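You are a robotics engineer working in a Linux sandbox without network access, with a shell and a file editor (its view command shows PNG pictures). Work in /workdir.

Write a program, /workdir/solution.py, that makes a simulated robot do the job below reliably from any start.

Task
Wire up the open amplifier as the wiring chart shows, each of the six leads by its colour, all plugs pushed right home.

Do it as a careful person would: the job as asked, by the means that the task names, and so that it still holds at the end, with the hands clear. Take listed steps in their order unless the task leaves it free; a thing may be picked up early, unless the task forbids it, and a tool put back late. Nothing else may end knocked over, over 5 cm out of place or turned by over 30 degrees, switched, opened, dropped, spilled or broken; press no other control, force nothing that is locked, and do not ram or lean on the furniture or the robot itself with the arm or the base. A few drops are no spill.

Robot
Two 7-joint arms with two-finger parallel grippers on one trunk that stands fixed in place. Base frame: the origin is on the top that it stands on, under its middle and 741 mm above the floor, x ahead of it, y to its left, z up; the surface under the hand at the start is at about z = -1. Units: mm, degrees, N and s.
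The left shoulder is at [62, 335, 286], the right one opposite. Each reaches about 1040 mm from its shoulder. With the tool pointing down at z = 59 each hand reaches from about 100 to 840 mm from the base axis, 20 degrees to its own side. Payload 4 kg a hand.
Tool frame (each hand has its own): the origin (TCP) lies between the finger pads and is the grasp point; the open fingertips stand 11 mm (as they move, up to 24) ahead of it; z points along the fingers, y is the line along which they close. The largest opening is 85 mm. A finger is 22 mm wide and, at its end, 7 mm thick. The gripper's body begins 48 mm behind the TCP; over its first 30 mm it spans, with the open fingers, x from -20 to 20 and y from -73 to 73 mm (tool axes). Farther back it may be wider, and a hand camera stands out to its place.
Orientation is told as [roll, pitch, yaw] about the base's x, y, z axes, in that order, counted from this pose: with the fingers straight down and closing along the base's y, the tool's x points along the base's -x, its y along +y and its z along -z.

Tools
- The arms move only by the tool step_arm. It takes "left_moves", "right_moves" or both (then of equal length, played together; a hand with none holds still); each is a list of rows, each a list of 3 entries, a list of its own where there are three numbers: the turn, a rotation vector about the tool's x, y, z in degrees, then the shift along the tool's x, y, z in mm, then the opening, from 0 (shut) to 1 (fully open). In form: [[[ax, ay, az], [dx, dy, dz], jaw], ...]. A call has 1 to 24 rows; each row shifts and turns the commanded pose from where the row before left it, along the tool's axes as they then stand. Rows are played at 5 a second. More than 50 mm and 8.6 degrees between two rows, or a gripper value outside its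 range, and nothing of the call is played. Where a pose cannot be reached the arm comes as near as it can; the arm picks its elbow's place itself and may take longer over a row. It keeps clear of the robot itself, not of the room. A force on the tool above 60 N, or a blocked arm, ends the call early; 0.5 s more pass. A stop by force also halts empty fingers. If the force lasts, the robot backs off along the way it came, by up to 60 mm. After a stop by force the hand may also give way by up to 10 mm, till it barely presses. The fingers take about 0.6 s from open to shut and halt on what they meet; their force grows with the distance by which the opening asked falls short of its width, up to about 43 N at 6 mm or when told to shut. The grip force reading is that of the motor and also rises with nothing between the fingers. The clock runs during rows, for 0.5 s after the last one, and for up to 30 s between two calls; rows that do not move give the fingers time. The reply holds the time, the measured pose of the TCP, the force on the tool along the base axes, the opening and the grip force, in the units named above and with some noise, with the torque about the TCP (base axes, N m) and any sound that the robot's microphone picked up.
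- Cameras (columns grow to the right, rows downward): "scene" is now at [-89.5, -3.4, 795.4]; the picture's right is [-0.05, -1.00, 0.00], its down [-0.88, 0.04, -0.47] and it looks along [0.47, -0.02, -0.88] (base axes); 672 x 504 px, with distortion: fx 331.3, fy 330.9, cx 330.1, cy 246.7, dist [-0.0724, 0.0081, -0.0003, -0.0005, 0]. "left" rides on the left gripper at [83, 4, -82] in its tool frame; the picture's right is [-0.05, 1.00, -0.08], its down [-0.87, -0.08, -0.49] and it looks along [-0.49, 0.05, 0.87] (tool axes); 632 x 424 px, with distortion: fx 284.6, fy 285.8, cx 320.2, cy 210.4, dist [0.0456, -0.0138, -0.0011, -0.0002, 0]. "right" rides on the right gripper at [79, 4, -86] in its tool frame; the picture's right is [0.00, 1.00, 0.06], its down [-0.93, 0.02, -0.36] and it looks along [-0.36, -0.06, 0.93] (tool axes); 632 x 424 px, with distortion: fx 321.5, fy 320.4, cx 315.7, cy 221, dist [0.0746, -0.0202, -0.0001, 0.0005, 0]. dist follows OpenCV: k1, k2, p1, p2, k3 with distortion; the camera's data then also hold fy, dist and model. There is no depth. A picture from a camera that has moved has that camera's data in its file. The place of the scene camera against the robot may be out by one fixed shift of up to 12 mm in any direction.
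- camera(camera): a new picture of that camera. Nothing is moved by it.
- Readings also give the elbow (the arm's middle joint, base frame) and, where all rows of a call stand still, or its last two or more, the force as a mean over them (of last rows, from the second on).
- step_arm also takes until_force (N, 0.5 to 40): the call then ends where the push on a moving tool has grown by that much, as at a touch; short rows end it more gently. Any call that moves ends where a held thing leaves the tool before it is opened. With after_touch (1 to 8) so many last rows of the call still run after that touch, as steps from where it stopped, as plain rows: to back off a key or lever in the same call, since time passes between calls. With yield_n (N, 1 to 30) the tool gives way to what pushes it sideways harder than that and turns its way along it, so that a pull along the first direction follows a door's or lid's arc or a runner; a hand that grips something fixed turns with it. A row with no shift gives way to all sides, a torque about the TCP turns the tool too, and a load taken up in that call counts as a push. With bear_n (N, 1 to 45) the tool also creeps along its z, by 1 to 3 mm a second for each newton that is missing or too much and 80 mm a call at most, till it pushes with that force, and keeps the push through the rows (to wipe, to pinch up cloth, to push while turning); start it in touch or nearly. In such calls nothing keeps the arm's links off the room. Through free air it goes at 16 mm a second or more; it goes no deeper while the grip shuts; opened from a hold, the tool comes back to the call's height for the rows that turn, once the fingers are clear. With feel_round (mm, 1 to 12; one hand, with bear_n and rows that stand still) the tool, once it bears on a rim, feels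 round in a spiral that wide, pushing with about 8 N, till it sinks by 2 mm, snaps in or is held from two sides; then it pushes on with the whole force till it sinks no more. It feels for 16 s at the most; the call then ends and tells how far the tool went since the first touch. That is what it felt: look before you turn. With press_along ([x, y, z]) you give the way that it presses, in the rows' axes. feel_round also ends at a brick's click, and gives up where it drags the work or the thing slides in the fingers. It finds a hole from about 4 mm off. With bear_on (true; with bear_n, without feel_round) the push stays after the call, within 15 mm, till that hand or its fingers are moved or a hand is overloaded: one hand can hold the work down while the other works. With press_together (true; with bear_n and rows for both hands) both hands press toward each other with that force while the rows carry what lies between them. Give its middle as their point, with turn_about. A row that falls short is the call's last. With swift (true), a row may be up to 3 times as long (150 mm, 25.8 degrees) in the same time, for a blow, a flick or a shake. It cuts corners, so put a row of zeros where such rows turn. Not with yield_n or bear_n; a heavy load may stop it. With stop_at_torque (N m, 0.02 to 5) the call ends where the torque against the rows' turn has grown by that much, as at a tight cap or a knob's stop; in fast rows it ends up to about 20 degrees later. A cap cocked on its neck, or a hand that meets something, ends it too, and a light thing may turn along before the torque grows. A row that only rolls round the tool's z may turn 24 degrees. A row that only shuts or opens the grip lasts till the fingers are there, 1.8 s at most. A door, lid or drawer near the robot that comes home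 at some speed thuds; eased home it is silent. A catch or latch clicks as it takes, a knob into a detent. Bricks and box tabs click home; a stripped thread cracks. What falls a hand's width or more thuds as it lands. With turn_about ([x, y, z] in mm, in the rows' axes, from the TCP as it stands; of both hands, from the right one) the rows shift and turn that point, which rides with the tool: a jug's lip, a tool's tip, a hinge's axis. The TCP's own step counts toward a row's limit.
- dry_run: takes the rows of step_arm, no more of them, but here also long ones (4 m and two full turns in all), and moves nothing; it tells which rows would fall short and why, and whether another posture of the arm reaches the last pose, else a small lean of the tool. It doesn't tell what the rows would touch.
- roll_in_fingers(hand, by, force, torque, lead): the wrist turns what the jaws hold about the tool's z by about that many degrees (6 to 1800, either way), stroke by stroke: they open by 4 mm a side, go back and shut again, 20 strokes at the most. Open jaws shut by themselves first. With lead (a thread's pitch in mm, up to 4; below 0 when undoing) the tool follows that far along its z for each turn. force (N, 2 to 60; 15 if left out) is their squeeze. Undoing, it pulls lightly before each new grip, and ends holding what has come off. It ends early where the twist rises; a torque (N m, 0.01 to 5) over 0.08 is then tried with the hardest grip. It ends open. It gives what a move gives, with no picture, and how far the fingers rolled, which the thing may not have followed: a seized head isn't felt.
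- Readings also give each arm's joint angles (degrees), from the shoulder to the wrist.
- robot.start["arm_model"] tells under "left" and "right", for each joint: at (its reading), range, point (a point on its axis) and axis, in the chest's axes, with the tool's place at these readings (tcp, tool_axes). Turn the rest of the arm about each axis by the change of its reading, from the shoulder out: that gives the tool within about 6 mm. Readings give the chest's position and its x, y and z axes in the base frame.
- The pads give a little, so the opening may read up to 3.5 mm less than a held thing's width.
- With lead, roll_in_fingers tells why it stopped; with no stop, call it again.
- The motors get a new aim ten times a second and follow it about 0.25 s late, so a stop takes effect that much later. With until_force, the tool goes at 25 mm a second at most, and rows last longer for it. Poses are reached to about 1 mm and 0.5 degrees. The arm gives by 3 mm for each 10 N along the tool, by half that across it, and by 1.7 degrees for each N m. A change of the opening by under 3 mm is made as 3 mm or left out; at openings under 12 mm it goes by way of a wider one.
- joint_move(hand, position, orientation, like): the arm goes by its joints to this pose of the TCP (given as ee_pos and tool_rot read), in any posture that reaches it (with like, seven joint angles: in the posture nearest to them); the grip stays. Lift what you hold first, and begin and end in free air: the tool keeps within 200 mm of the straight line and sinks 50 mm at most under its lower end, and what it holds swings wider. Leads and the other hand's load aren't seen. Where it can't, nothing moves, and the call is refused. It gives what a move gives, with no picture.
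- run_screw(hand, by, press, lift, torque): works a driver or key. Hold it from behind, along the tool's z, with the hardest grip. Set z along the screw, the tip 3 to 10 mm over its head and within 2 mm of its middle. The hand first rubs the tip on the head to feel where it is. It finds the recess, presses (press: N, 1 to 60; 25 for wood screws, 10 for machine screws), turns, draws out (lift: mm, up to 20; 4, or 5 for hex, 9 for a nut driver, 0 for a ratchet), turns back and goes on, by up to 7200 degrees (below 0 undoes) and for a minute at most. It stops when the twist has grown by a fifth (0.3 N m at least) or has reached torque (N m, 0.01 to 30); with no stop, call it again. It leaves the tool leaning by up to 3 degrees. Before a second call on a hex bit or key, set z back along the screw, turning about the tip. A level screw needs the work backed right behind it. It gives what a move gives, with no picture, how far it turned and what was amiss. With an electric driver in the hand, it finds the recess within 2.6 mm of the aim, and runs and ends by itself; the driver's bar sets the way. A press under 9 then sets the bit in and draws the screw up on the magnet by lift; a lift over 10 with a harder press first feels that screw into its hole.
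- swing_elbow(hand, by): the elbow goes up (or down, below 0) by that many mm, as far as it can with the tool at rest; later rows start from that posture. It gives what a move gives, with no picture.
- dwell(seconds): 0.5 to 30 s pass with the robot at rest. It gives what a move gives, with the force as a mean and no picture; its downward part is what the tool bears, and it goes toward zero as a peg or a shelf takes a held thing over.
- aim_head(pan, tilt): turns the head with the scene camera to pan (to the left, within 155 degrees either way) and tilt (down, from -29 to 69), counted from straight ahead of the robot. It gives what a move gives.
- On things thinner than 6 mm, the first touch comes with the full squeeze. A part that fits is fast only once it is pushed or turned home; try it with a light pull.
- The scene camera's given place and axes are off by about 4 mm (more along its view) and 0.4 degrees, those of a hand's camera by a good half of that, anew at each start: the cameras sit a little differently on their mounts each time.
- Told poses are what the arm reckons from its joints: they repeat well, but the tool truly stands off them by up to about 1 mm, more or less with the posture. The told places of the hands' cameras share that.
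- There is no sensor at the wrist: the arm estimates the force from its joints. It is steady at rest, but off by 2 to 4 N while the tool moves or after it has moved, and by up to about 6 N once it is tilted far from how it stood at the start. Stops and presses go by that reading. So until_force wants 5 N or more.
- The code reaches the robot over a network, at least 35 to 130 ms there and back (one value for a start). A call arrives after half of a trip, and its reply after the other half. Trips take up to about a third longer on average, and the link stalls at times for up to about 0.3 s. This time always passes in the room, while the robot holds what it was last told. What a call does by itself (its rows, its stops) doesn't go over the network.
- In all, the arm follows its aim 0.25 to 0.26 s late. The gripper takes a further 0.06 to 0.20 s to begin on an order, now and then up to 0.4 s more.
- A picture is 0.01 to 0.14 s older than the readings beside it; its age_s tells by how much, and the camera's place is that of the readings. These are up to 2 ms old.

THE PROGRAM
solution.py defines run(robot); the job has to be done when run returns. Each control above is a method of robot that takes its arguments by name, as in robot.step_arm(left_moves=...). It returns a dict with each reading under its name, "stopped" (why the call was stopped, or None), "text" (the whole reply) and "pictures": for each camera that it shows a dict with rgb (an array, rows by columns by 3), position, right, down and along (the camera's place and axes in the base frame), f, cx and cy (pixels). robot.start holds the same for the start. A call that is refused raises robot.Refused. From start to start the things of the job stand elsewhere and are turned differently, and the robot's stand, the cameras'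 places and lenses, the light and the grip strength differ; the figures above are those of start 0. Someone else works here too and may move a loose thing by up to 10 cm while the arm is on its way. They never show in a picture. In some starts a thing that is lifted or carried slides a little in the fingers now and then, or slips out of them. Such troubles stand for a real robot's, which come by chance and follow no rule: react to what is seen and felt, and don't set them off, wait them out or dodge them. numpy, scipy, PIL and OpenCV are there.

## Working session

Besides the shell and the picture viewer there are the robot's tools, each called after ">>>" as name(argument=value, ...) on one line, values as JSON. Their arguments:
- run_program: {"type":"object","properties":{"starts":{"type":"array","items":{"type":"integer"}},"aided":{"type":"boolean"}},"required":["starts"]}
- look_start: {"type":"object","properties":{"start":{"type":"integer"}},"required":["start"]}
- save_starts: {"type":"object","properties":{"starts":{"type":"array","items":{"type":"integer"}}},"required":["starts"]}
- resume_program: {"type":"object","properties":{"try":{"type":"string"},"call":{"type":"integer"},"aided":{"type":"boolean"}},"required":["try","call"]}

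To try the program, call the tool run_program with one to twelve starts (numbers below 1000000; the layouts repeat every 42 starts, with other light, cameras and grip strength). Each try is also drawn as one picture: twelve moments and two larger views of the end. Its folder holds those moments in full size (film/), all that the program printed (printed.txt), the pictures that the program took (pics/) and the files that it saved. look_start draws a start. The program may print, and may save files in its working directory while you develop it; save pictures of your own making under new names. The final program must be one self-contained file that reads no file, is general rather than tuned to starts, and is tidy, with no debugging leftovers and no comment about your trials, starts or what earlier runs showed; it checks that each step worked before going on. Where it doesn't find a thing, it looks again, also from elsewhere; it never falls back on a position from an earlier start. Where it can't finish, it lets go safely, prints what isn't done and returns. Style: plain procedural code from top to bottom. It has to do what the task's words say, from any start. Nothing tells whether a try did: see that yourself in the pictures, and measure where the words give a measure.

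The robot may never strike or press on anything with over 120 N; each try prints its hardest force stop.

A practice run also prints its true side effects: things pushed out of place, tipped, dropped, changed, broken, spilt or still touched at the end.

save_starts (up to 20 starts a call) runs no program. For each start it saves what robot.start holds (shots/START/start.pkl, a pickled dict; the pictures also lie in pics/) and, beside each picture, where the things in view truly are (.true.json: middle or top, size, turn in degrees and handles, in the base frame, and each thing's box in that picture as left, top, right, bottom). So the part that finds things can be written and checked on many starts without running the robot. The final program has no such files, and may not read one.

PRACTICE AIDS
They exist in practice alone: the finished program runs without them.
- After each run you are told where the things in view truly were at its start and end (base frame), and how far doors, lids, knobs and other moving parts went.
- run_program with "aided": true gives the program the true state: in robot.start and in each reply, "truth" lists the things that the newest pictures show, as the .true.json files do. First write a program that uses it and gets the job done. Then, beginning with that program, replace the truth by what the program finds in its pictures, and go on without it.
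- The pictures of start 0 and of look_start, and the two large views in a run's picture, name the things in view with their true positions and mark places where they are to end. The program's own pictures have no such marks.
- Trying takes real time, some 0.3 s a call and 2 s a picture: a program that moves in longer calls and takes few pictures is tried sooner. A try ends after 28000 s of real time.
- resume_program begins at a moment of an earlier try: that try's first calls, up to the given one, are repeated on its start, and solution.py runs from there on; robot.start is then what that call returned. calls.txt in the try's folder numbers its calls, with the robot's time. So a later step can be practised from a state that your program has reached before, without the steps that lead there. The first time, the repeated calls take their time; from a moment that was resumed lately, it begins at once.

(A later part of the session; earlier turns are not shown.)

```bash
cd /workdir && wc -l src/*.py && cat src/50_job.py
```

```text
   131 src/00_head.py
   246 src/10_arm.py
   225 src/20_move.py
   446 src/30_see.py
   420 src/40_plan.py
   700 src/50_job.py
  2168 total


# ---------------------------------------------------------------- handling the plugs

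# Where the pin is tried, from the expected middle of the hole: (toward the hand, along the line of the fingers).
PROBES = ((0, 0), (2.6, 0), (-2.6, 0), (1.3, 2.3), (-1.3, -2.3), (1.3, -2.3), (-1.3, 2.3),
          (5.2, 0), (-5.2, 0), (0, 4.6), (0, -4.6))
# The hardest push with a pinched plug, which would slide between the pads, and on a plug's back end.
GRIP_PUSH, SHOULDER_PUSH = 21.0, 32.0
# A plug with a cord caught under it seldom snaps up to the first of these pushes, and never up to the second.
WARY_PUSH, GENTLE_PUSH = 26.0, 19.0
# A plug that has yet to snap is held at least this far out by its socket's detent, unless it rests on something soft.
DETENT_HEIGHT = 1.6
# A plug that leans in its hole jams, so a push on its back end is tried from these offsets toward the hand.
WIGGLES = (0.0, 3.5, -3.0)
WIDEST_GAP = 1.3
PAD_CORNER = np.array([PAD_HALF_WIDTH, 0.0, FINGERTIP])
# A plug that stands in a socket can be taken this much deeper than one on the bench.
DEEPER = 4.0


def holds(hand, back=GRIP_BACK):
    gap = W.reading[hand + "_finger_gap"]
    return W.gap[hand] == 0 and (0.7 < gap < 9 if back == CORD_BACK else abs(gap - opening(play=0)) < 1.7)


def let_go(hand):
    set_gap(hand, max(opening(), W.reading[hand + "_finger_gap"] + 6 * (W.gap[hand] == 0)))
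    withdraw(hand)


def forget_lead(colour, last_seen, vain_steps=()):
    """Takes a lead that has been carried off out of the maps, and notes where to look for it."""
    W.ground[W.ground == ground_code(colour)] = BARE
    W.plugs = [plug for plug in W.plugs if plug.colour != colour]
    W.last_seen[colour], W.vain_steps[colour] = last_seen, list(vain_steps)


def close_on(hand, p, R):
    """Comes down to a pose at the bench and shuts the fingers, unless they meet something on the way."""
    on_the_bench = tip_height(p, R) < 1.8
    if come_down(hand, p, R, (28, 15)):
        follow(hand, [(p - 5 * UP * on_the_bench, R)], 4.0, until_force=6)
        short = measured_pose(hand)[0][2] - p[2]
        if short < 2.5:
            shift(hand, UP * (0.8 if on_the_bench else -short))
            set_gap(hand, 0.0)


def take_up(pick):
    """Closes the fingers on a plug on the bench.  Gives the place of its face in the tool's frame, or None."""
    hand, askew = pick.hand, turn(UP, pick.skew)
    W.tried_grips.append((hand, grip_point(pick.plug, pick.back), pick.lean))
    p, R = pick_pose(grip_point(pick.plug, pick.back), askew @ pick.plug.axis, pick.lean, pick.flip)
    set_gap(hand, opening())
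    plug = go_to(hand, stand_off(p, R), R) and refine_plug([take(hand)], pick.plug, 6)
    if not plug:
        W.plugs = [plug for plug in W.plugs if plug is not pick.plug]
        W.last_seen[pick.plug.colour] = middle_of(pick.plug)
        return None
    if pick.gap != W.gap[hand]:
        set_gap(hand, pick.gap)
    point = grip_point(plug, pick.back)
    close_on(hand, *pick_pose(point, askew @ plug.axis, pick.lean, pick.flip))
    if holds(hand, pick.back):
        p, R = measured_pose(hand)
        return (point + askew @ (plug.face - point) - p) @ R * [1, 0, 1]
    let_go(hand)
    return None


def put_down(hand, p, R):
    follow(hand, [(p - 3 * UP, R)], 4.0, until_force=6)
    let_go(hand)


def plan_laying(hand, face, lifts, targets):
    """Poses that take a held plug up by the first lift, and over to the first target, that the arm can make; or None.
    A lift is a run of rises with their shares of the turn."""
    p, R = measured_pose(hand)
    for lift, (end_p, end_R, end_q) in ((lift, target) for lift in lifts for target in targets):
        here, there = p + R @ face, end_p + end_R @ face
        stations = [(here + rise * W.scale * UP, share) for rise, share in ((0, 0), (25, 0)) + lift]
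        stations += [(at_height(there, here[2] + min(lift[-1][0], 90)), 1), (there + 10 * UP, 1)]
        poses = plan_carry(hand, face, stations, end_q, end_R)
        if poses:
            return poses
    return None


def lay_down(hand, colour, poses):
    """Carries a plug along poses and sets it on the bench under the last; if it snags, back where it came from."""
    p, R = measured_pose(hand)
    passed = feel_along(hand, poses)
    if passed == len(poses):
        p, R = poses[-1][0] - 10 * UP, poses[-1][1]
    else:
        follow(hand, poses[passed::-1], 25.0)
    W.ground[W.ground == ground_code(colour)] = BARE
    W.last_seen[colour] = p
    put_down(hand, p, R)


def move_plug(move):
    """Lays a plug in a better place.  A twisted lead is first lifted until it hangs, so that the twist falls out."""
    face = take_up(move)
    if face is not None:
        lifts = [((HANG_LENGTH, 0.5), (0.85 * HANG_LENGTH, 0.8))] * mate_within(move.plug, 60)
        lifts += [((90, 0.1),), ((50, 0.1),)]
        poses = plan_laying(move.hand, face, lifts, move.onward)
        if poses:
            lay_down(move.hand, move.plug.colour, poses)
        else:
            let_go(move.hand)


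def drag_lead(colour, drag):
    """Takes hold of a lead and draws it along a path."""
    hand, p, R = drag.hand, drag.p, drag.R
    W.tried_grips.append((hand, drag.point, 0.0))
    set_gap(hand, drag.gap)
    if go_to(hand, stand_off(p, R), R):
        close_on(hand, p, R)
        if holds(hand) or holds(hand, CORD_BACK):
            feel_along(hand, [(p + step, R) for step in drag.path])
            forget_lead(colour, measured_pose(hand)[0] - 70 * unit(drag.path[-1]))
        let_go(hand)


def first_route(here, option, lead_in):
    """The stations of a lead's first plug, from where its face is to a point over its socket.

    It goes so high that the other plug hangs clear, covering the distance lead_in as it rises.
    It keeps that plug outside the case, sets it down at the landing and tows it in from there.
    """
    top = socket_top(option.socket)
    hang, way = top + option.landing, unit(option.landing)
    corners = []
    if off_case(np.linspace(here, hang, 30)[4:-4]).min() == 0 and off_case(here) > 0:
        corners = [from_amp((-CASE_HALF[0] - 45, np.clip(to_amp(end)[1], -CASE_HALF[1] - 30, CASE_HALF[1] + 30)), 0)
                   for end in (here, hang)]
    plan = at_height([here] + corners + [hang], 0.0)
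    plan[0] += lead_in * unit(at_height(W.amp_middle, 0.0) - plan[0])
    under = cells(np.linspace(plan[:-1], plan[1:], 30))
    highest = np.maximum(W.heights[2][under], W.loops[under]).max()
    plan[:, 2] = W.bench + HANG_LENGTH * W.scale + np.clip(highest, 30, 130)
    gone = np.r_[0, np.cumsum(norm(np.diff(plan, axis=0)))]
    return ([(here, 0), (here + 40 * UP, 0)] + list(zip(plan, 0.3 + 0.5 * gone / gone[-1]))
            + [(at_height(hang, W.bench + 0.85 * HANG_LENGTH * W.scale), 0.93), (hang - 30 * way + TOW_HEIGHT * UP, 1),
               (top + 15 * way + TOW_HEIGHT * UP, 1)])


def second_route(here, option, unhook):
    """The stations of a lead's second plug.  To unhook its cord from under the knobs or a front corner of the case,
    a plug that lies beside the case first goes round to its front."""
    top, anchor, across = socket_top(option.socket), SOCKETS[anchor_of(colour_for(option.socket))], to_amp(here)[1]
    low = [here, here + 20 * UP]
    if unhook and anchor[0] < 0 and abs(across) > CASE_HALF[1]:
        low += [from_amp((CASE_HALF + (30, 40)) * (-1, np.sign(across)), 50),
                from_amp((-CASE_HALF[0] - 75, anchor[1]), 65)]
    return [(place, 0) for place in low] + [(at_height(0.85 * low[-1] + 0.15 * top, top[2] + 65), 0.25),
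                                            (at_height(0.5 * low[-1] + 0.5 * top, top[2] + 85), 0.85),
                                            (top + 10 * option.side + 62 * UP, 1)]


def plan_delivery(hand, face, options):
    """The first of some deliveries that the arm can make from where it holds a plug, with its poses; or None."""
    p, R = measured_pose(hand)
    for option in options[:6] + options[6:40:3]:
        if option.landing is None:
            snagged = "snag" in W.vain_steps[colour_for(option.socket)]
            routes = [second_route(p + R @ face, option, unhook) for unhook in (snagged, False)]
        else:
            routes = [first_route(p + R @ face, option, lead_in) for lead_in in (0, 70)]
        for stations in routes:
            option.poses = plan_carry(hand, face, stations, option.q, option.R, option.swerve)
            if option.poses:
                return option
    return None


def sight_socket(sightings, socket):
    """The top of a socket as the hand's camera has seen it from close by."""
    def misses(x):
        return np.concatenate([x / (2.0, 2.0, 1.3)] + [
            (hole_misses(view, holes, x) / [[0.35 if hole[0] == socket else 1.2] for hole in holes]).ravel()
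            for view, holes in sightings if holes])

    return socket_top(socket) + least_squares(misses, np.zeros(3), loss="soft_l1", f_scale=2.0).x


def level(hand):
    return measured_pose(hand)[0][2]


def touch_down(hand, most):
    """Goes down until the hand bears lightly on something, by so many millimetres at the most.  Gives its level."""
    shift(hand, -most * UP, 1.5, until_force=6)
    shift(hand, -2 * UP)
    return level(hand)


def bear_on(hand, spot, force):
    """One small step toward a downward force.  The hand keeps over a spot, unless that takes a great sideways force.
    Gives the force reached."""
    load = force_on(hand) - W.idle_force
    strain = max(norm(load[:2]) - 6 - load[2] / 4, 0) * unit(load[:2])
    sideways = 0.7 * (spot - measured_pose(hand)[0])[:2] + 0.4 * strain
    moved = shift(hand, at_height(sideways, -np.clip((force - load[2]) / 2.2, -12, 0.9 + force / 25)))
    return force_on(hand)[2] - W.idle_force[2] if moved else force


def bear_down(hand, spot, most, lowest):
    """Pushes down until a force or a level is reached, or a snap has come."""
    for _ in range(24):
        if "snap" in W.sounds or level(hand) < lowest or bear_on(hand, spot, most + 3) > most:
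            break


def ease_off(hand, spot, force=0.0):
    for _ in range(5):
        if bear_on(hand, spot, force) < force + 4 and norm((spot - measured_pose(hand)[0])[:2]) < 1.2:
            break


def press(hand, most, lowest, offsets=(0.0,)):
    """Pushes on a plug whose pin is in its hole, from one offset after another.  Tells whether it has snapped."""
    start = measured_pose(hand)[0]
    for offset in offsets:
        if np.any(offset) and "snap" not in W.sounds and level(hand) > lowest:
            ease_off(hand, start + offset, 12)
        bear_down(hand, start + offset, most, lowest)
    return heard("snap")


def meets_detent(hand, spot, lowest):
    """Whether a pin that has sunk is held up or snaps above a level, unlike one that slid off the socket's edge."""
    bear_down(hand, spot, 6, lowest)
    return "snap" in W.sounds or level(hand) > lowest


def feel_for_hole(hand, face, option):
    """Sets the pin of the held plug into a socket's hole, where it sinks lower than on the flat beside it.
    Gives the socket's top and the place that the hand will have when the plug is home; or None."""
    socket, R = option.socket, option.R
    pin = W.scale * (13 if socket in JACK_SOCKETS else 9) * UP
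    sightings = []
    for aside, rise in ((0, 22), (5, 12)):
        view = take(hand)
        sightings.append((view, find_holes(view, 7)))
        top = sight_socket(sightings, socket)
        touch = top + pin - R @ face
        if not come_down(hand, touch + aside * R[:, 1], R, (rise,)):
            return None
    if not any(holes for _, holes in sightings):
        return None
    heard("snap")
    flat = touch_down(hand, 16)
    for along, across in PROBES if -7 < flat - touch[2] < 10 else ():
        aside = along * option.side + across * R[:, 1]
        spot = at_height(touch + aside, flat)
        in_place = shift(hand, (flat + 9 - level(hand)) * UP) and come_down(hand, spot, R, (4, 2.5))
        W.idle_force = force_on(hand)
        if not (in_place and come_down(hand, spot, R, (-3.5,)) and holds(hand)):
            return None
        for sunk, force in ((0.7, 12), (1.6, 18)):
            if level(hand) < flat - sunk:
                bear_down(hand, spot, force, flat - 2.8)
        if level(hand) < flat - 2.8 and (norm(aside) < 4 or meets_detent(hand, spot, flat - pin[2] + 1)):
            return top + aside / 2, spot - pin
        flat = max(flat, level(hand) - 0.3)
    return None


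def press_shoulder(hand, top, option, snapped, most):
    """Pushes a plug that stands in its socket right home by its back end, with the pads' corners on both sides of the
    cord.  That gives more force than the grip does.  Tells whether it has snapped by now."""
    home = top + PLUG_BODY * W.scale * UP - option.R @ PAD_CORNER + (min(option.lean, 55) - 46) / 10 * option.side
    set_gap(hand, opening())
    if feel_along(hand, [(home + 17 * UP, option.R)]) and come_down(hand, home, option.R, (13, 10)):
        W.idle_force = force_on(hand)
        set_gap(hand, 5.5)
        if touch_down(hand, 14) > home[2] - 3:
            snapped = snapped or press(hand, most, home[2] - 3.5, np.outer(WIGGLES, option.side))
        if snapped:
            bear_down(hand, measured_pose(hand)[0], SHOULDER_PUSH - 2, home[2] - 7)
        ease_off(hand, measured_pose(hand)[0])
    return snapped


def take_standing(hand, top, grip):
    """Closes the open fingers on a plug that stands in a socket."""
    p, R = seated_pose(top - DEEPER * grip.side, grip.side, grip.lean)
    if follow(hand, [(p - 12 * R[:, 2] + 4 * UP, R)], 16.0) and follow(hand, [(p, R)], until_force=9):
        set_gap(hand, 0.0)
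    return holds(hand)


def pull_out(hand, socket, snapped):
    """Draws a plug up out of its socket, gently and then with a tug, and tells whether it has come out in the fingers.
    Until one that has snapped in pops or the hole shows, the amplifier hangs on it and has to be set down again."""
    (p, R), pops = measured_pose(hand), W.sounds.count("pop")
    for rise, stride in ((24, 3.0), (30, 15.0), (36, 36.0)):
        for _ in range(3):
            if level(hand) < p[2] + 18:
                follow(hand, [(p + rise * UP, R)], stride)
        if not snapped or W.sounds.count("pop") > pops or not holds(hand) or find_holes(take(hand), 4, [socket]):
            return holds(hand)
        follow(hand, [(p + 2 * UP, R)], 3.0)
    return False


def gap_shows(hand, colour, top):
    """Whether a gap shows under a plug from each of three heights, as a cord that passes in front of it would not."""
    p, R = measured_pose(hand)
    for next_rise in (12, 24, 0):
        if gap_under_plug(take(hand), colour, top) < WIDEST_GAP:
            return False
        feel_along(hand, [(p + next_rise * UP, R)])
    return True


def push_home(hand, colour, face, option):
    """Pushes a plug into its socket until it has snapped and no gap shows under it, or else takes it out again."""
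< truncated lines 332-362 >
... q, cost = rate_poses(hand, spots - R @ face, np.tile(R, (len(spots), 1, 1)), opening())
    cost += (heights / 8 + ground_cost(colour, spots[:, None] + 25 * heading(WAYS))
             + np.maximum(80 - off_case(spots), 0) / 8 + np.maximum(ROOMY_FROM - spots[:, 0], 0) / 25
             + 8 * np.maximum(heading(ways) @ R[:, 2], 0))
    for i in (i for i in np.argsort(cost)[:12] if np.isfinite(cost[i])):
        poses = plan_carry(hand, face, ((here, 0), (at_height(spots[i], here[2]), 1), (spots[i], 1)), q[i], R)
        if poses:
            feel_along(hand, poses)
            return


def deliver(hand, colour, face, option):
    """Takes a held plug to a socket, pushes it home and lets go.  Failing that, lays it on the bench."""
    p, R = measured_pose(hand)
    first = option.landing is not None
    mate = socket_top(option.socket) + (170 * unit(option.landing) if first else 0)
    passed = feel_along(hand, option.poses, 3 if first else 0)
    arrived = passed == len(option.poses)
    if not (arrived and holds(hand)):
        W.vain_steps[colour].append("snag")
    elif push_home(hand, colour, face, option):
        W.seated[option.socket] = colour
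        W.tried_landings += [(option.socket, option.landing)] * first
        update_heights()
        forget_lead(colour, mate)
        return let_go(hand)
    W.tried_sides.append((hand, option.socket, option.side))
    if not holds(hand):
        forget_lead(colour, mate, () if first else W.vain_steps[colour])
    else:
        way_back = [(measured_pose(hand)[0] + 24 * UP, option.R)] * arrived + option.poses[:max(passed - 1, 1)][::-1]
        if arrived and first:
            feel_along(hand, way_back[:6])
            stand_aside(hand, colour, face, mate)
            forget_lead(colour, mate)
        elif feel_along(hand, way_back) == len(way_back):
            return put_down(hand, p, R)
    let_go(hand)


def plug_in(pick):
    face = take_up(pick)
    if face is not None:
        option = plan_delivery(pick.hand, face, pick.onward)
        if option:
            deliver(pick.hand, pick.plug.colour, face, option)
        else:
            let_go(pick.hand)


def come_up_to(grip):
    """Brings the open hand near to a plug in a socket.  Gives the socket's top as seen from there, or None."""
    W.tried_sides.append((grip.hand, grip.socket, grip.side))
    p, R = seated_pose(socket_top(grip.socket), grip.side, grip.lean)
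    set_gap(grip.hand, opening())
    if not go_to(grip.hand, stand_off(p, R), R):
        return None
    view = take(grip.hand)
    return sight_socket([(view, find_holes(view, 7))], grip.socket)


def unplug(colour, pull):
    """Pulls out the one seated plug of a lead and delivers it anew, which lays its mate out afresh."""
    hand, socket, top = pull.hand, pull.socket, come_up_to(pull)
    if top is None:
        return
    pops = W.sounds.count("pop")
    del W.seated[socket]
    update_heights()
    if take_standing(hand, top, pull):
        p, R = measured_pose(hand)
        face = (top - p) @ R * [1, 0, 1]
        option = plan_delivery(hand, face, pull.onward)
        if option and pull_out(hand, socket, True):
            return deliver(hand, colour, face, option)
    if W.sounds.count("pop") == pops:
        W.seated[socket] = colour
        update_heights()
    let_go(hand)


def press_stray_plug(colour, socket):
    """Pushes home a plug that has been left standing loosely in its socket."""
    grip = best_grip(socket)
    top = grip and come_up_to(grip)
    if top is not None:
        heard("snap")
        if press_shoulder(grip.hand, top, grip, False, SHOULDER_PUSH):
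            W.seated[socket] = colour
            update_heights()
            forget_lead(colour, W.last_seen.get(colour, top))
        let_go(grip.hand)


# ---------------------------------------------------------------- keeping track

# Places on the bench, in the amplifier's measure, from which the leads are looked for.
LOOKOUTS = (((60, -290), "right"), ((-130, -270), "right"), ((-210, -70), "right"),
            ((-210, 70), "left"), ((-130, 270), "left"), ((70, 290), "left"))


def working_hand():
    return max(HANDS, key=lambda hand: np.abs(joints(hand) - rest_posture(hand)).max())


def look_down(hand, point, distance):
    return go_and_look(hand, point, distance) or go_and_look(other(hand), point, distance)


def search_amp():
    """Looks round for the amplifier with the head, the arms out of the way."""
    for hand in HANDS:
        rest(hand)
    for pan in (0, 25, -25):
        order(W.robot.aim_head, pan=pan, tilt=60)
        if spot_amp(take("scene")):
            return True
    return False


def sockets_seen(view):
    """How many sockets a picture shows where they are expected, empty or with their plugs."""
    return len(find_holes(view, 6)) + sum(plug_shows(view, socket) for socket in W.seated)


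def follow_amp(view):
    """Finds the amplifier's place anew if a picture from above shows that it has moved.  Gives the latest picture."""
    places = [(W.amp_middle, W.amp_yaw)]
    if sockets_seen(view) < 6 and (spot_amp(view) or search_amp()):
        places.append((W.amp_middle, W.amp_yaw))
        update_heights()
        view = look_down(view.camera, from_amp((-20, 0), 70), 300) or view
    fits = []
    for place, searches in [(place, (16, 5)) for place in places] + [(places[0], ())]:
        W.amp_middle, W.amp_yaw = place
        for search in searches:
            holes = find_holes(view, search)
            if holes and np.median(norm(hole_misses(view, holes, 0))) > 2:
                fit_amp([(view, holes)], False)
        fits.append((sockets_seen(view), W.amp_middle, W.amp_yaw))
    _, W.amp_middle, W.amp_yaw = max(fits, key=lambda fit: fit[0])
    update_heights()
    return view


def views_around(socket):
    """Pictures of a socket from one side after another, each taken when it is asked for."""
    return filter(None, (go_and_look(working_hand(), socket_top(socket) + 42 * UP, 250, 0.45 * way - UP)
                         for way in heading(np.radians([0, 90, -90, 180]))))


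def plug_is_gone(socket):
    """Whether a socket, looked at from several sides, never shows its plug."""
    blanks = 0
    for view in views_around(socket):
        if plug_shows(view, socket):
            return False
        blanks += sockets_seen(view) > 5
    return blanks > 1


def plug_is_left(socket):
    """Whether a socket that should be empty shows a plug, and never its hole."""
    if find_holes(W.top_view, 4, [socket]):
        return False
    shown = 0
    for view in views_around(socket):
        if find_holes(view, 4, [socket]):
            return False
        shown += plug_shows(view, socket)
    return shown > 1


def inspect_amp():
    """Strikes off the plugs that are no longer in their sockets, looking closely after a pop and at the end."""
    view = look_down(working_hand(), from_amp((-20, 0), 70), 300)
    if view:
        view = W.top_view = follow_amp(view)
        closely = heard("pop") or len(W.seated) == len(SOCKETS)
        for socket in list(W.seated):
            # From straight above, glare can make an empty socket look like a white plug.
            doubtful = closely and (W.seated[socket] == "white" or not plug_shows(view, socket))
            if find_holes(view, 4, [socket]) or doubtful and plug_is_gone(socket):
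                forget_lead(W.seated.pop(socket), socket_top(socket))
        update_heights()


def take_stock(colour):
    """Inspects the amplifier after work on a lead, and finishes off a plug that has stayed behind in a socket."""
    inspect_amp()
    for socket in 2 * W.wiring[colour]:
        if socket not in W.seated and any(where == socket for _, where, _ in W.tried_sides) and plug_is_left(socket):
            press_stray_plug(colour, socket)
            inspect_amp()


def cord_over(socket, colour):
    """Points of a lead's loop that lies or hangs over an empty socket, where a plug would pinch it; or None.
    They are those that have its colour from above and from all sides."""
    places = grid(range(-7, 8), range(-7, 8))
    face = from_amp(SOCKETS[socket] + places[norm(places) < 7.5], SOCKET_HEIGHT)
    space, cord = face + np.arange(1, 28, 2)[:, None, None] * UP, True
    for view in chain([W.top_view], views_around(socket)):
        cord &= likeness(view, *sample(view, space), colour, 1.0) > (0.5 if view is W.top_view else 0.3)
        if cord.sum() < 12:
            return None
    return space[cord]


def clear_sockets(colour):
    """Turns over the loops of finished leads that are in the way at the sockets of this one."""
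    for socket, lead in 2 * list(product(open_sockets(colour), W.wiring)):
        if lead != "white" and not open_sockets(lead) and W.turned_over.count((socket, lead)) < 3:
            cord = cord_over(socket, lead)
            drag = cord is not None and best_turn_over(lead, cord)
            if drag:
                W.turned_over.append((socket, lead))
                drag_lead(lead, drag)
                inspect_amp()


def next_step(colour):
    """Takes a fresh look at a lead's loose plugs, from one place after another, until they are all measured or there is
    a good way to go on.  Gives the best thing to do, or None."""
    guess = best_pick(colour, deliveries(colour)) if loose_plugs(colour) and colour not in W.last_seen else None
    likely = sorted(loose_plugs(colour), key=lambda plug: not guess or plug is not guess.plug)
    spots = [middle_of(plug) for plug in likely]
    if len(spots) == 2 and norm(spots[0] - spots[1]) < 130:
        spots = [np.mean(spots, 0)]
    if colour in W.last_seen:
        spots.insert(0, W.last_seen.pop(colour))
    close = [(guess.hand if guess else working_hand(), on_bench(spot), far) for far in (230, 350) for spot in spots]
    wide = [(who, from_amp(place, PLUG_RADIUS), 340) for place, who in LOOKOUTS]
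    wide.sort(key=lambda look: norm(look[1] - (spots + [socket_top(W.wiring[colour][0])])[0]))
    step = None
    for look in close + wide[:3 if anchor_of(colour) is not None else None]:
        views = [look_down(*look)]
        if not views[0]:
            continue
        survey(views[0])
        update_heights()
        fresh = [plug for plug in loose_plugs(colour) if plug.view is views[0]]
        measured = list(filter(None, [measure_plug(views[0].camera, plug, views) for plug in fresh]))
        W.plugs = [plug for plug in W.plugs if all(plug is not old for old in fresh)] + measured
        if measured:
            second_try = step is not None
            step, effort = best_step(colour)
            if effort < 13 or len(measured) == len(open_sockets(colour)) or second_try:
                return step
    return best_step(colour)[0]


def wire_lead(colour):
    """Works on one lead until it is done, or for as long as there is something to try."""
    clear_sockets(colour)
    for _ in range(14):
        step = next_step(colour) if open_sockets(colour) else None
        if step is None:
            return
        W.vain_steps[colour].append(step.kind)
        if step.kind == "move":
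            move_plug(step)
        elif step.kind == "drag":
            drag_lead(colour, step)
        elif step.kind == "pick":
            plug_in(step)
        else:
            unplug(colour, step)
        if step.kind in ("pick", "pull"):
            take_stock(colour)
            clear_sockets(colour)


# ---------------------------------------------------------------- the job

def set_up(robot):
    vars(W).clear()
    W.robot, W.reading, W.sounds, W.random = robot, robot.start, "", np.random.default_rng(0)
    W.arm = {hand: arm_model(robot.start, hand) for hand in HANDS}
    W.gap = dict.fromkeys(HANDS, FULL_GAP)
    W.camera_fix = {camera: np.zeros(6) for camera in HANDS + ("scene",)}
    W.white = dict.fromkeys(HANDS, np.array([1.05, 1.03, 0.92]))
    W.camera_mount = {hand: (robot.start["pictures"][hand]["position"] - p) @ R
                      for hand, (p, R) in zip(HANDS, map(measured_pose, HANDS))}
    W.scale, W.bench, W.wiring, W.seated = 1.0, -3.0, None, {}
    W.plugs, W.last_seen = [], {}
    W.tried_grips, W.tried_sides, W.tried_landings, W.doubted, W.turned_over = [], [], [], [], []
    W.vain_steps = {colour: [] for colour in TINTS}
    W.heights, W.loops = [np.full(MAP_XY.shape[:2], 200.0)] * 3, np.zeros(MAP_XY.shape[:2])
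    W.clutter = np.zeros(MAP_XY.shape[:2], bool)
    W.ground = np.full(MAP_XY.shape[:2], UNSEEN, np.int8)


def study_bench():
    """Measures the amplifier with both hands' cameras, reads the chart and maps the leads."""
    if not (spot_amp(as_view("scene", W.robot.start["pictures"]["scene"])) or search_amp()):
        return False
    W.chart = SimpleNamespace(foot=W.amp_middle + [125, 0], yaw=0.0, scale=1.5, lean=np.radians(30))
    update_heights()
    sightings, views = [], []
    for hand in HANDS:
        way = 1 if hand == "left" else -1
        colours = []
        for side, distance in ((0, 300), (way, 240), (-way, 240)):
            target = from_amp((-20, -60 * side), SOCKET_HEIGHT + 5)
            view = go_and_look(hand, target, distance, (0, side / 2, -1), side * np.pi / 2)
            for search in (20, 5):
                holes = find_holes(view, search) if view else []
                if len(holes) > 3:
                    fit_amp(sightings + [(view, holes)], True)
            if len(holes) > 3:
                sightings.append((view, holes))
                W.top_view = view
                colours += [hole[2] / hole[2].mean() for hole in holes]
                W.white[hand] = np.median(colours, 0)
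        update_heights()
        for sideways in (0, 0.4, -0.4):
            if W.wiring is None:
                view = go_and_look(hand, at_height(W.amp_middle + [110, 0], W.bench + 150), 290, (1, sideways, -0.8), 0)
                score, chart = spot_chart(view) if view else (0, None)
                if score > 0.6:
                    W.chart, W.wiring = chart, read_chart(view, chart)
                    update_heights()
        views += [go_and_look(hand, from_amp(place, 30), 320) for place, who in LOOKOUTS if who == hand]
    for view in filter(None, views):
        survey(view)
    update_heights()
    return len(sightings) > 1 and W.wiring is not None


def run(robot):
    set_up(robot)
    if not study_bench():
        print("Not done: the amplifier or its wiring chart could not be made out; no lead is plugged in.")
        return
    for colour in 3 * wiring_order():
        try:
            wire_lead(colour)
        except robot.Refused as refusal:
            print(f"A move was refused while wiring the {colour} lead: {refusal}")
            let_go(working_hand())
    for hand in HANDS:
        rest(hand)
    for colour in W.wiring:
        for socket in open_sockets(colour):
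            print(f"Not done: the {colour} lead is not plugged into {SOCKET_NAMES[socket]}.")
```

```bash
cd /workdir && sed -n 300,375p src/50_job.py; cat src/00_head.py
```

```text
    """Draws a plug up out of its socket, gently and then with a tug, and tells whether it has come out in the fingers.
    Until one that has snapped in pops or the hole shows, the amplifier hangs on it and has to be set down again."""
    (p, R), pops = measured_pose(hand), W.sounds.count("pop")
    for rise, stride in ((24, 3.0), (30, 15.0), (36, 36.0)):
        for _ in range(3):
            if level(hand) < p[2] + 18:
                follow(hand, [(p + rise * UP, R)], stride)
        if not snapped or W.sounds.count("pop") > pops or not holds(hand) or find_holes(take(hand), 4, [socket]):
            return holds(hand)
        follow(hand, [(p + 2 * UP, R)], 3.0)
    return False


def gap_shows(hand, colour, top):
    """Whether a gap shows under a plug from each of three heights, as a cord that passes in front of it would not."""
    p, R = measured_pose(hand)
    for next_rise in (12, 24, 0):
        if gap_under_plug(take(hand), colour, top) < WIDEST_GAP:
            return False
        feel_along(hand, [(p + next_rise * UP, R)])
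    return True


def push_home(hand, colour, face, option):
    """Pushes a plug into its socket until it has snapped and no gap shows under it, or else takes it out again."""
    found = feel_for_hole(hand, face, option)
    if found is None:
        return False
    top, home = found
    snapped = press(hand, GRIP_PUSH, home[2])
    at_detent = level(hand) > home[2] + DETENT_HEIGHT
    ease_off(hand, measured_pose(hand)[0])
    astray = measured_pose(hand)[0] - home
    snapped |= heard("snap")
    if not snapped and (astray[2] < -3 or norm(astray[:2]) > 4):
        return False
    doubts, pops = W.doubted.count(option.socket), W.sounds.count("pop")
    most = WARY_PUSH if option.landing is None and doubts < 2 else SHOULDER_PUSH
    snapped = press_shoulder(hand, top, option, snapped, most if at_detent or doubts > 3 else GENTLE_PUSH)
    set_gap(hand, opening())
    stays = snapped and W.sounds.count("pop") == pops
    if stays and (doubts > 3 or not gap_shows(hand, colour, top)):
        return True
    W.doubted.append(option.socket)
    W.vain_steps[colour] += ["pinch"] * bool(snapped or not at_detent)
    is_out = take_standing(hand, top + 2 * UP, option) and pull_out(hand, option.socket, stays)
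    return stays and not is_out and W.sounds.count("pop") == pops


def stand_aside(hand, colour, face, mate):
    """Brings an upright plug down to a free spot of the bench, with its mate a little way ahead of the hand."""
    p, R = measured_pose(hand)
    here = p + R @ face
    ways, heights = grid(WAYS, (16, 30, 50, 80)).reshape(-1, 2).T
    spots = at_height(mate + 80 * heading(ways), W.bench + heights)
    q, cost = rate_poses(hand, spots - R @ face, np.tile(R, (len(spots), 1, 1)), opening())
    cost += (heights / 8 + ground_cost(colour, spots[:, None] + 25 * heading(WAYS))
             + np.maximum(80 - off_case(spots), 0) / 8 + np.maximum(ROOMY_FROM - spots[:, 0], 0) / 25
             + 8 * np.maximum(heading(ways) @ R[:, 2], 0))
    for i in (i for i in np.argsort(cost)[:12] if np.isfinite(cost[i])):
        poses = plan_carry(hand, face, ((here, 0), (at_height(spots[i], here[2]), 1), (spots[i], 1)), q[i], R)
        if poses:
            feel_along(hand, poses)
            return


def deliver(hand, colour, face, option):
    """Takes a held plug to a socket, pushes it home and lets go.  Failing that, lays it on the bench."""
    p, R = measured_pose(hand)
    first = option.landing is not None
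    mate = socket_top(option.socket) + (170 * unit(option.landing) if first else 0)
    passed = feel_along(hand, option.poses, 3 if first else 0)
    arrived = passed == len(option.poses)
    if not (arrived and holds(hand)):
        W.vain_steps[colour].append("snag")
    elif push_home(hand, colour, face, option):
"""Wire up the open amplifier as its wiring chart shows.

The hand cameras survey the amplifier, read the chart and find the leads, which are then wired in the order in which the
finished ones stand least in the way.  A plug that lies on the bench is taken with the hand leaning toward its cord, so
that a quarter turn stands it upright over its socket; where that grip is out of reach, the plug or its whole lead is
first laid down in a better place.  The pin feels for the hole, and the plug is pushed until it snaps and then pressed
right home by its back end.  It counts as home while the pictures show it in its socket with no gap under it.
Lengths are in mm, joint angles and leans in degrees, other angles in radians.
"""
from itertools import chain, product
from types import SimpleNamespace

import cv2
import numpy as np
from scipy import ndimage
from scipy.optimize import least_squares, linear_sum_assignment
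from scipy.spatial.transform import Rotation

HANDS = ("right", "left")
UP = np.array([0.0, 0.0, 1.0])
TOOL_DOWN = np.diag([-1.0, 1.0, -1.0])
FULL_GAP = 85.0
FINGERTIP = 23.5
PAD_HALF_WIDTH = 11.0
GRIP_DEPTH = 5.6

# The amplifier at its nominal size, from its middle: (toward its back, toward its left); heights are above the bench.
SOCKET_NAMES = ("PLAYER OUT", "TONE IN", "TONE OUT", "POWER IN", "POWER DC", "POWER A", "POWER B",
                "MAINS AC", "SUPPLY AC", "SUPPLY DC", "SPEAKERS A", "SPEAKERS B")
SOCKETS = np.array([(-60, 120), (-60, 56), (-60, 10), (-72, -46), (-28, -46), (-60, -88), (-60, -130),
                    (28, 85), (28, 25), (28, -25), (28, -83), (28, -127)], float)
JACK_SOCKETS = (0, 1, 2, 3)
SOCKET_HEIGHT = 44.0
CASE_HALF = np.array([105.0, 160.0])
BOARDS = (((-95, -5, 90, 150), (50, 70, 135)), ((-95, -5, -15, 80), (35, 110, 60)),
          ((-95, -5, -150, -25), (140, 35, 35)), ((5, 95, 60, 150), (80, 80, 85)),
          ((5, 95, -50, 50), (130, 95, 35)), ((5, 95, -150, -60), (40, 42, 50)))
CASE_PARTS = (((-105, 105, -160, 160), 36), ((-117, -105, -140, -50), 27), ((39, 95, 99, 137), 59),
              ((46, 88, 88, 148), 65), ((63, 79, 31, 47), 51), ((63, 79, -47, -31), 51))
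# The chart draws the amplifier to scale; this is its sheet in the same measure.
CHART_SHEET = (-110, 135, -175, 175)

# A plug at its nominal size.  Its place is the middle of the face that bears the pin, its axis points along the pin.
PLUG_RADIUS = 6.4
PLUG_BODY = 25.0
PLUG_SLEEVE = 7.5
CORD_RADIUS = 1.5
CORD_LENGTH = 212.0
HANG_LENGTH = 240.0
# The loop of a lead that is plugged in may stand or flop this far from the line between its plugs.
LOOP_RADIUS = 84.0

# All that the program knows of the robot and the bench.
W = SimpleNamespace()


# ---------------------------------------------------------------- geometry

def unit(v):
    v = np.asarray(v, float)
    return v / np.maximum(np.linalg.norm(v, axis=-1, keepdims=True), 1e-9)


def norm(v):
    return np.linalg.norm(v, axis=-1)


def turn(axis, angle):
    """Rotation matrices about one axis by an array of angles."""
    k = np.cross(np.eye(3), axis)
    angle = np.asarray(angle, float)[..., None, None]
    return np.eye(3) + np.sin(angle) * k + (1 - np.cos(angle)) * (k @ k)


def rotvec(R):
    return Rotation.from_matrix(R).as_rotvec()


def heading(angle):
    return np.stack([np.cos(angle), np.sin(angle), np.zeros(np.shape(angle))], -1)


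def yaw_between(a, b):
    return np.arctan2(np.cross(a, b)[2], a[:2] @ b[:2])


def at_height(xy, z):
    xy = np.asarray(xy, float)[..., :2]
    return np.concatenate([xy, np.broadcast_to(z, xy.shape[:-1])[..., None]], -1)


def grid(*axes):
    return np.stack(np.meshgrid(*axes, indexing="ij"), -1).astype(float)


def in_box(xy, box, margin=0.0):
    return ((xy[..., 0] > box[0] - margin) & (xy[..., 0] < box[1] + margin)
            & (xy[..., 1] > box[2] - margin) & (xy[..., 1] < box[3] + margin))


def segment_distance(points, a, b):
    a, b = np.asarray(a, float), np.asarray(b, float)
    t = np.clip((points - a) @ (b - a) / max((b - a) @ (b - a), 1e-9), 0, 1)
    return norm(points - a - t[..., None] * (b - a))


def disc(radius):
    size = 2 * int(round(radius)) + 1
    return cv2.getStructuringElement(cv2.MORPH_ELLIPSE, (size, size))


def from_amp(xy, height):
    """Base-frame points of nominal places on the amplifier."""
    return W.scale * at_height(xy, height) @ turn(UP, W.amp_yaw).T + at_height(W.amp_middle, W.bench)


def to_amp(points):
    return (np.asarray(points)[..., :2] - W.amp_middle) @ turn(UP, W.amp_yaw)[:2, :2] / W.scale


def socket_top(socket):
    return from_amp(SOCKETS[socket], SOCKET_HEIGHT)


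def colour_for(socket):
    return next(colour for colour in W.wiring if socket in W.wiring[colour])


def off_case(points):
    """How far points lie outside the amplifier's outline."""
    return W.scale * norm(np.maximum(np.abs(to_amp(points)) - CASE_HALF, 0))
```

```bash
cd /workdir && cat src/20_move.py; ls runs/044_start417 | head; grep -n "" runs/044_start417/calls.txt | sed -n 640,716p | cut -c1-260
```

```text
# ---------------------------------------------------------------- moving

# A greater force than this on a hand in the air means that a cord has caught.
SNAG_FORCE = 9.0


def order(control, **arguments):
    """One call to the robot.  Keeps its readings and sounds, and tells whether it ran through."""
    W.reading = control(**arguments)
    W.sounds += " " + str(W.reading.get("heard", ""))
    return not W.reading["stopped"]


def heard(sound):
    """Whether this sound has come since it was last asked for."""
    came, W.sounds = sound in W.sounds, W.sounds.replace(sound, "")
    return came


def rows_along(hand, poses, stride, most_turn=8.3):
    rows = []
    p, R = measured_pose(hand)
    for next_p, next_R in poses:
        spin = rotvec(R.T @ next_R)
        count = max(1, int(np.ceil(max(norm(next_p - p) / stride, np.degrees(norm(spin)) / most_turn))))
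        for i in range(count):
            axes = R @ Rotation.from_rotvec(spin * i / count).as_matrix()
            rows.append([np.degrees(spin / count).tolist(), ((next_p - p) @ axes / count).tolist(),
                         W.gap[hand] / FULL_GAP])
        p, R = next_p, next_R
    return rows


def in_reach(hand, poses):
    try:
        return "fall short" not in W.robot.dry_run(**{hand + "_moves": rows_along(hand, poses, 1000, 180)})["text"]
    except W.robot.Refused:
        return False


def force_on(hand):
    return np.array(W.reading[hand + "_contact_force"])


def miss(hand, pose):
    """How far the hand is from a pose, a degree counting as two millimetres."""
    p, R = measured_pose(hand)
    return norm(pose[0] - p) + 2 * np.degrees(norm(rotvec(R.T @ pose[1])))


def follow(hand, poses, stride=40.0, **stops):
    rows = rows_along(hand, poses, stride)
    return (all(order(W.robot.step_arm, **{hand + "_moves": rows[i:i + 24]}, **stops) for i in range(0, len(rows), 24))
            and ("out of reach" not in W.reading["text"] or miss(hand, poses[-1]) < 8))


def feel_along(hand, poses, patience=3):
    """Follows a close run of poses, and goes on after so many stops, unless their force lasts or comes twice in one
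    place.  Gives the number of poses passed."""
    passed, stops = 0, []
    while not follow(hand, poses[passed:], until_force=SNAG_FORCE + len(stops)):
        passed = min(1 + int(np.argmin([miss(hand, pose) for pose in poses])), len(poses) - 1)
        caught = norm(force_on(hand)) > SNAG_FORCE or any(miss(hand, stop) < 20 for stop in stops)
        if caught or not W.reading["stopped"] or len(stops) == patience:
            return passed
        stops.append(measured_pose(hand))
    return len(poses)


def shift(hand, by, stride=20.0, **stops):
    p, R = measured_pose(hand)
    return follow(hand, [(p + by, R)], stride, **stops)


def come_down(hand, p, R, rises):
    """Comes down over a pose in short steps, each of which takes out the error that the last one left."""
    return all(follow(hand, [(p + rise * UP, R)], 15.0) for rise in rises)


def set_gap(hand, gap):
    W.gap[hand] = gap
    order(W.robot.step_arm, **{hand + "_moves": [[[0, 0, 0], [0, 0, 0], gap / FULL_GAP]]})
    return W.reading[hand + "_finger_gap"]


def free_room(hand, q):
    """For an array of postures: the clearance of the arm, the free height under the hand and that over the loops."""
    points, _, R = forward(W.arm[hand], q)
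    tips, body, loops = hand_clearance(hand, points[:, -1], R, max(W.gap[hand], 13))
    return np.stack([arm_clearance(hand, q, joints(other(hand))),
                     np.min([tips, body, tip_height(points[:, -1], R)], 0), loops], 1)


def joint_path(hand, goal):
    """A clear run of postures from the present one to the goal, found by growing a random tree from each; or None."""
    arm, ends = W.arm[hand], np.array([joints(hand), goal])
    room_at_ends = free_room(hand, ends) - 3

    def clear_part(a, b):
        path = np.linspace(a, b, 2 + int(np.abs(b - a).max() / 4))
        away = np.maximum(np.abs(path[:, None] - ends).max(-1, keepdims=True) - 15, 0)
        clear = (free_room(hand, path) > np.minimum((6, 30, 5), (room_at_ends + 0.5 * away).min(1))).all(1)
        return path[np.argmin(np.r_[clear[1:], False])]

    def grow(tree, target):
        branch = min(tree, key=lambda branch: norm((branch[-1] - target) * (3, 3, 2, 2, 1, 1, 0.5)))
        tree.append(branch + [clear_part(branch[-1], target)])
        return tree[-1][-1]

    trees = [[ends[0]]], [[ends[1]]]
    for attempt in range(500):
        target = ends[0] + W.random.random() * (goal - ends[0]) + W.random.normal(size=7) * min(2 * attempt, 45)
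        tip = grow(trees[attempt % 2], np.clip(target, arm.low, arm.high) if attempt else goal)
        if np.allclose(grow(trees[1 - attempt % 2], tip), tip):
            ahead, path = trees[0][-1][1:] + trees[1][-1][-2::-1], [ends[0]]
            while ahead:
                far = max(i for i, q in enumerate(ahead) if not i or np.allclose(clear_part(path[-1], q), q))
                path, ahead = path + [ahead[far]], ahead[far + 1:]
            return path
    return None


def swing_to(hand, start, q, goal=None):
    """Moves by the joints, in legs that are so short that the tool stays near a straight line."""
    points, _, R = forward(W.arm[hand], np.linspace(start, q, 12))
    track = points[:, -1]
    if segment_distance(track, track[0], track[-1]).max() > 130 or track[:, 2].min() < track[[0, -1], 2].min() - 30:
        return swing_to(hand, start, (start + q) / 2) and swing_to(hand, (start + q) / 2, q, goal)
    poses = list(zip(track, R))[1:-1] + [goal or (track[-1], R[-1])]
    angles = Rotation.from_matrix(poses[-1][1] @ TOOL_DOWN).as_euler("xyz", degrees=True)
    try:
        return order(W.robot.joint_move, hand=hand, position=poses[-1][0].tolist(), orientation=angles.tolist(),
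                     like=q.tolist())
    except W.robot.Refused:
        return in_reach(hand, poses) and follow(hand, poses)


def travel(hand, q, goal=None):
    """Brings an empty hand to a posture, or to a pose in about that posture."""
    path = joint_path(hand, q)
    return path is not None and all(swing_to(hand, a, b, goal if b is path[-1] else None)
                                    for a, b in zip(path, path[1:]))


def go_to(hand, p, R):
    """Brings an empty hand to a pose, with the other arm out of the way."""
    q, cost = postures(hand, p[None], R[None])
    return bool(np.isfinite(cost[0])) and rest(other(hand)) and travel(hand, q[0], (p, R))


def rest(hand):
    return np.abs(joints(hand) - rest_posture(hand)).max() < 12 or travel(hand, rest_posture(hand))


def carry_path(hand, held, stations, goal_q, bulge, swerve):
    """Postures and poses that take a held point through stations, each a place and a share of the turn to goal_q.

    The place is kept to, the turn only as far as the joints allow.  The swerve is a further turn about the upright,
    which is taken back on the last leg.
    """
    arm, start = W.arm[hand], joints(hand)
    q, path, poses = start, [], []
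    for (a, done), (b, due) in zip(stations, stations[1:]):
        count = int(np.ceil(max(norm(b - a) / 30, (due - done) * np.abs(goal_q - start).max() / 6, 1)))
        for t in np.linspace(0, 1, count + 1)[1:]:
            place, share = a + t * (b - a), done + t * (due - done)
            wanted = (turn(UP, swerve * (1 - t if b is stations[-1][0] else share))
                      @ forward(arm, start + share * (goal_q - start) + np.sin(np.pi * share) * bulge)[2])
            for _ in range(3):
                points, axes, R = forward(arm, q)
                tip = points[-1] + R @ held
                slopes = np.hstack([np.cross(axes, tip - points[:-1]), 60 * axes]).T
                miss = np.r_[place - tip, 60 * rotvec(wanted @ R.T)]
                for _ in range(2):
                    next_q = q + np.degrees(slopes.T @ np.linalg.solve(slopes @ slopes.T + 40 * np.eye(6), miss))
                    slopes = slopes * ((next_q > arm.low - 2) & (next_q < arm.high + 2))
                q = np.clip(next_q, arm.low - 2, arm.high + 2)
            path.append(q)
            poses.append((place - R @ held, R))
    return np.array(path), poses


def plan_carry(hand, held, stations, goal_q, goal_R, swerve=0.0):
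    """Poses that bring a held point through stations and the tool to goal_R, or None where the arm can't do it."""
    for attempt in range(6):
        path, poses = carry_path(hand, held, stations, goal_q, W.random.normal(size=7) * min(10 * attempt, 22), swerve)
        room = free_room(hand, path)[:, :2]
        if norm(rotvec(poses[-1][1].T @ goal_R)) < 0.1 and (room > np.minimum(room[[0, -1]].min(0) - 3, 5)).all():
            poses[-1] = (stations[-1][0] - goal_R @ held, goal_R)
            if in_reach(hand, poses[::-(1 + len(poses) // 23)][::-1]):
                return poses
    return None


def ways_out(hand, p, R):
    """Places clear of the work to which the hand can go straight from a pose, those right behind it first."""
    ends = []
    for way in unit(grid((0.1, 0.7, 2.0), (0, 0.6, -0.6)).reshape(-1, 2) @ [UP, R[:, 1]] - R[:, 2]):
        line = p + np.arange(20, 241, 20)[:, None] * way
        turned = np.tile(R, (len(line), 1, 1))
        q, cost = postures(hand, line, turned)
        tips, body, loops = hand_clearance(hand, line, turned, W.gap[hand])
        open_way = np.isfinite(cost) & (np.abs(q - joints(hand)).max(1) < 100) & (np.minimum(tips, body) > 0)
        out = np.logical_and.accumulate(open_way) & (loops > 0) & (tip_height(line, turned) > 90)
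        ends += [line[out.argmax()]] if out.any() else []
    return ends


def withdraw(hand):
    """Takes an open hand back from the work.  Where a cord catches on it, it goes in again, works the fingers to shed
    the cord and tries another way."""
    p, R = measured_pose(hand)
    clear_of_plug = p - 25 * R[:, 2] + 4 * UP
    feel_along(hand, [(clear_of_plug, R)])
    for end in ways_out(hand, clear_of_plug, R) + [stand_off(p, R) + rise * UP for rise in (120, 80, 40, 0)]:
        if in_reach(hand, [(end, R)]):
            if feel_along(hand, [(end, R)]):
                return
            slack = 0.7 * clear_of_plug + 0.3 * measured_pose(hand)[0]
            follow(hand, [(slack, R)], 16.0)
            set_gap(hand, 8.0)
            set_gap(hand, max(gap for gap in (opening(), 45, 65, FULL_GAP)
                              if gap == opening() or np.min(hand_clearance(hand, slack[None], R[None], gap)[:2]) > 0))
calls.txt
film
film.png
joints.txt
log.pkl
log.txt
pics
printed.txt
solution.py
640:640 1242.6 s step_arm
641:641 1242.7 s camera
642:642 1245.3 s step_arm
643:643 1246.2 s step_arm
644:644 1271.5 s step_arm
645:645 1279.1 s step_arm
646:646 1279.1 s camera
647:647 1279.9 s step_arm
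648:648 1280.0 s camera
649:649 1280.8 s step_arm
650:650 1283.6 s step_arm
651:651 1284.4 s step_arm
652:652 1285.2 s step_arm
653:653 1285.9 s step_arm
654:654 1286.7 s step_arm
655:655 1287.5 s step_arm
656:656 1288.3 s step_arm
657:657 1289.0 s step_arm
658:658 1289.8 s step_arm
659:659 1290.6 s step_arm
660:660 1291.4 s step_arm
661:661 1292.1 s step_arm
662:662 1292.9 s step_arm
663:663 1293.7 s step_arm
664:664 1294.5 s step_arm
665:665 1295.2 s step_arm
666:666 1296.0 s step_arm
667:667 1297.0 s step_arm
668:668 1299.0 s step_arm
669:669 1299.8 s step_arm
670:670 1300.6 s step_arm
671:671 1301.5 s step_arm
672:672 1303.8 s step_arm
673:673 1304.5 s step_arm
674:674 1305.3 s step_arm
675:675 1306.1 s step_arm
676:676 1306.8 s step_arm
677:677 1307.6 s step_arm
678:678 1308.4 s step_arm
679:679 1309.2 s step_arm
680:680 1309.9 s step_arm
681:681 1310.7 s step_arm
682:682 1311.5 s step_arm
683:683 1312.3 s step_arm
684:684 1313.0 s step_arm
685:685 1313.8 s step_arm
686:686 1314.6 s step_arm
687:687 1315.4 s step_arm
688:688 1316.2 s step_arm
689:689 1316.9 s step_arm
690:690 1317.7 s step_arm
691:691 1318.5 s step_arm
692:692 1319.3 s step_arm
693:693 1320.1 s step_arm
694:694 1320.8 s step_arm
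695:695 1321.6 s step_arm
696:696 1322.4 s step_arm
697:697 1323.2 s step_arm
698:698 1323.9 s step_arm
699:699 1324.7 s step_arm
700:700 1325.5 s step_arm
701:701 1326.3 s step_arm
702:702 1327.0 s step_arm
703:703 1327.8 s step_arm
704:704 1328.6 s step_arm
705:705 1330.0 s step_arm
706:706 1331.0 s step_arm
707:707 1332.0 s step_arm
708:708 1333.0 s step_arm
709:709 1335.2 s step_arm
710:710 1343.1 s step_arm
711:711 1343.2 s dry_run
712:712 1346.1 s step_arm
713:713 1347.9 s step_arm
714:714 1349.6 s step_arm
715:715 1349.7 s dry_run
716:716 1351.8 s step_arm
```

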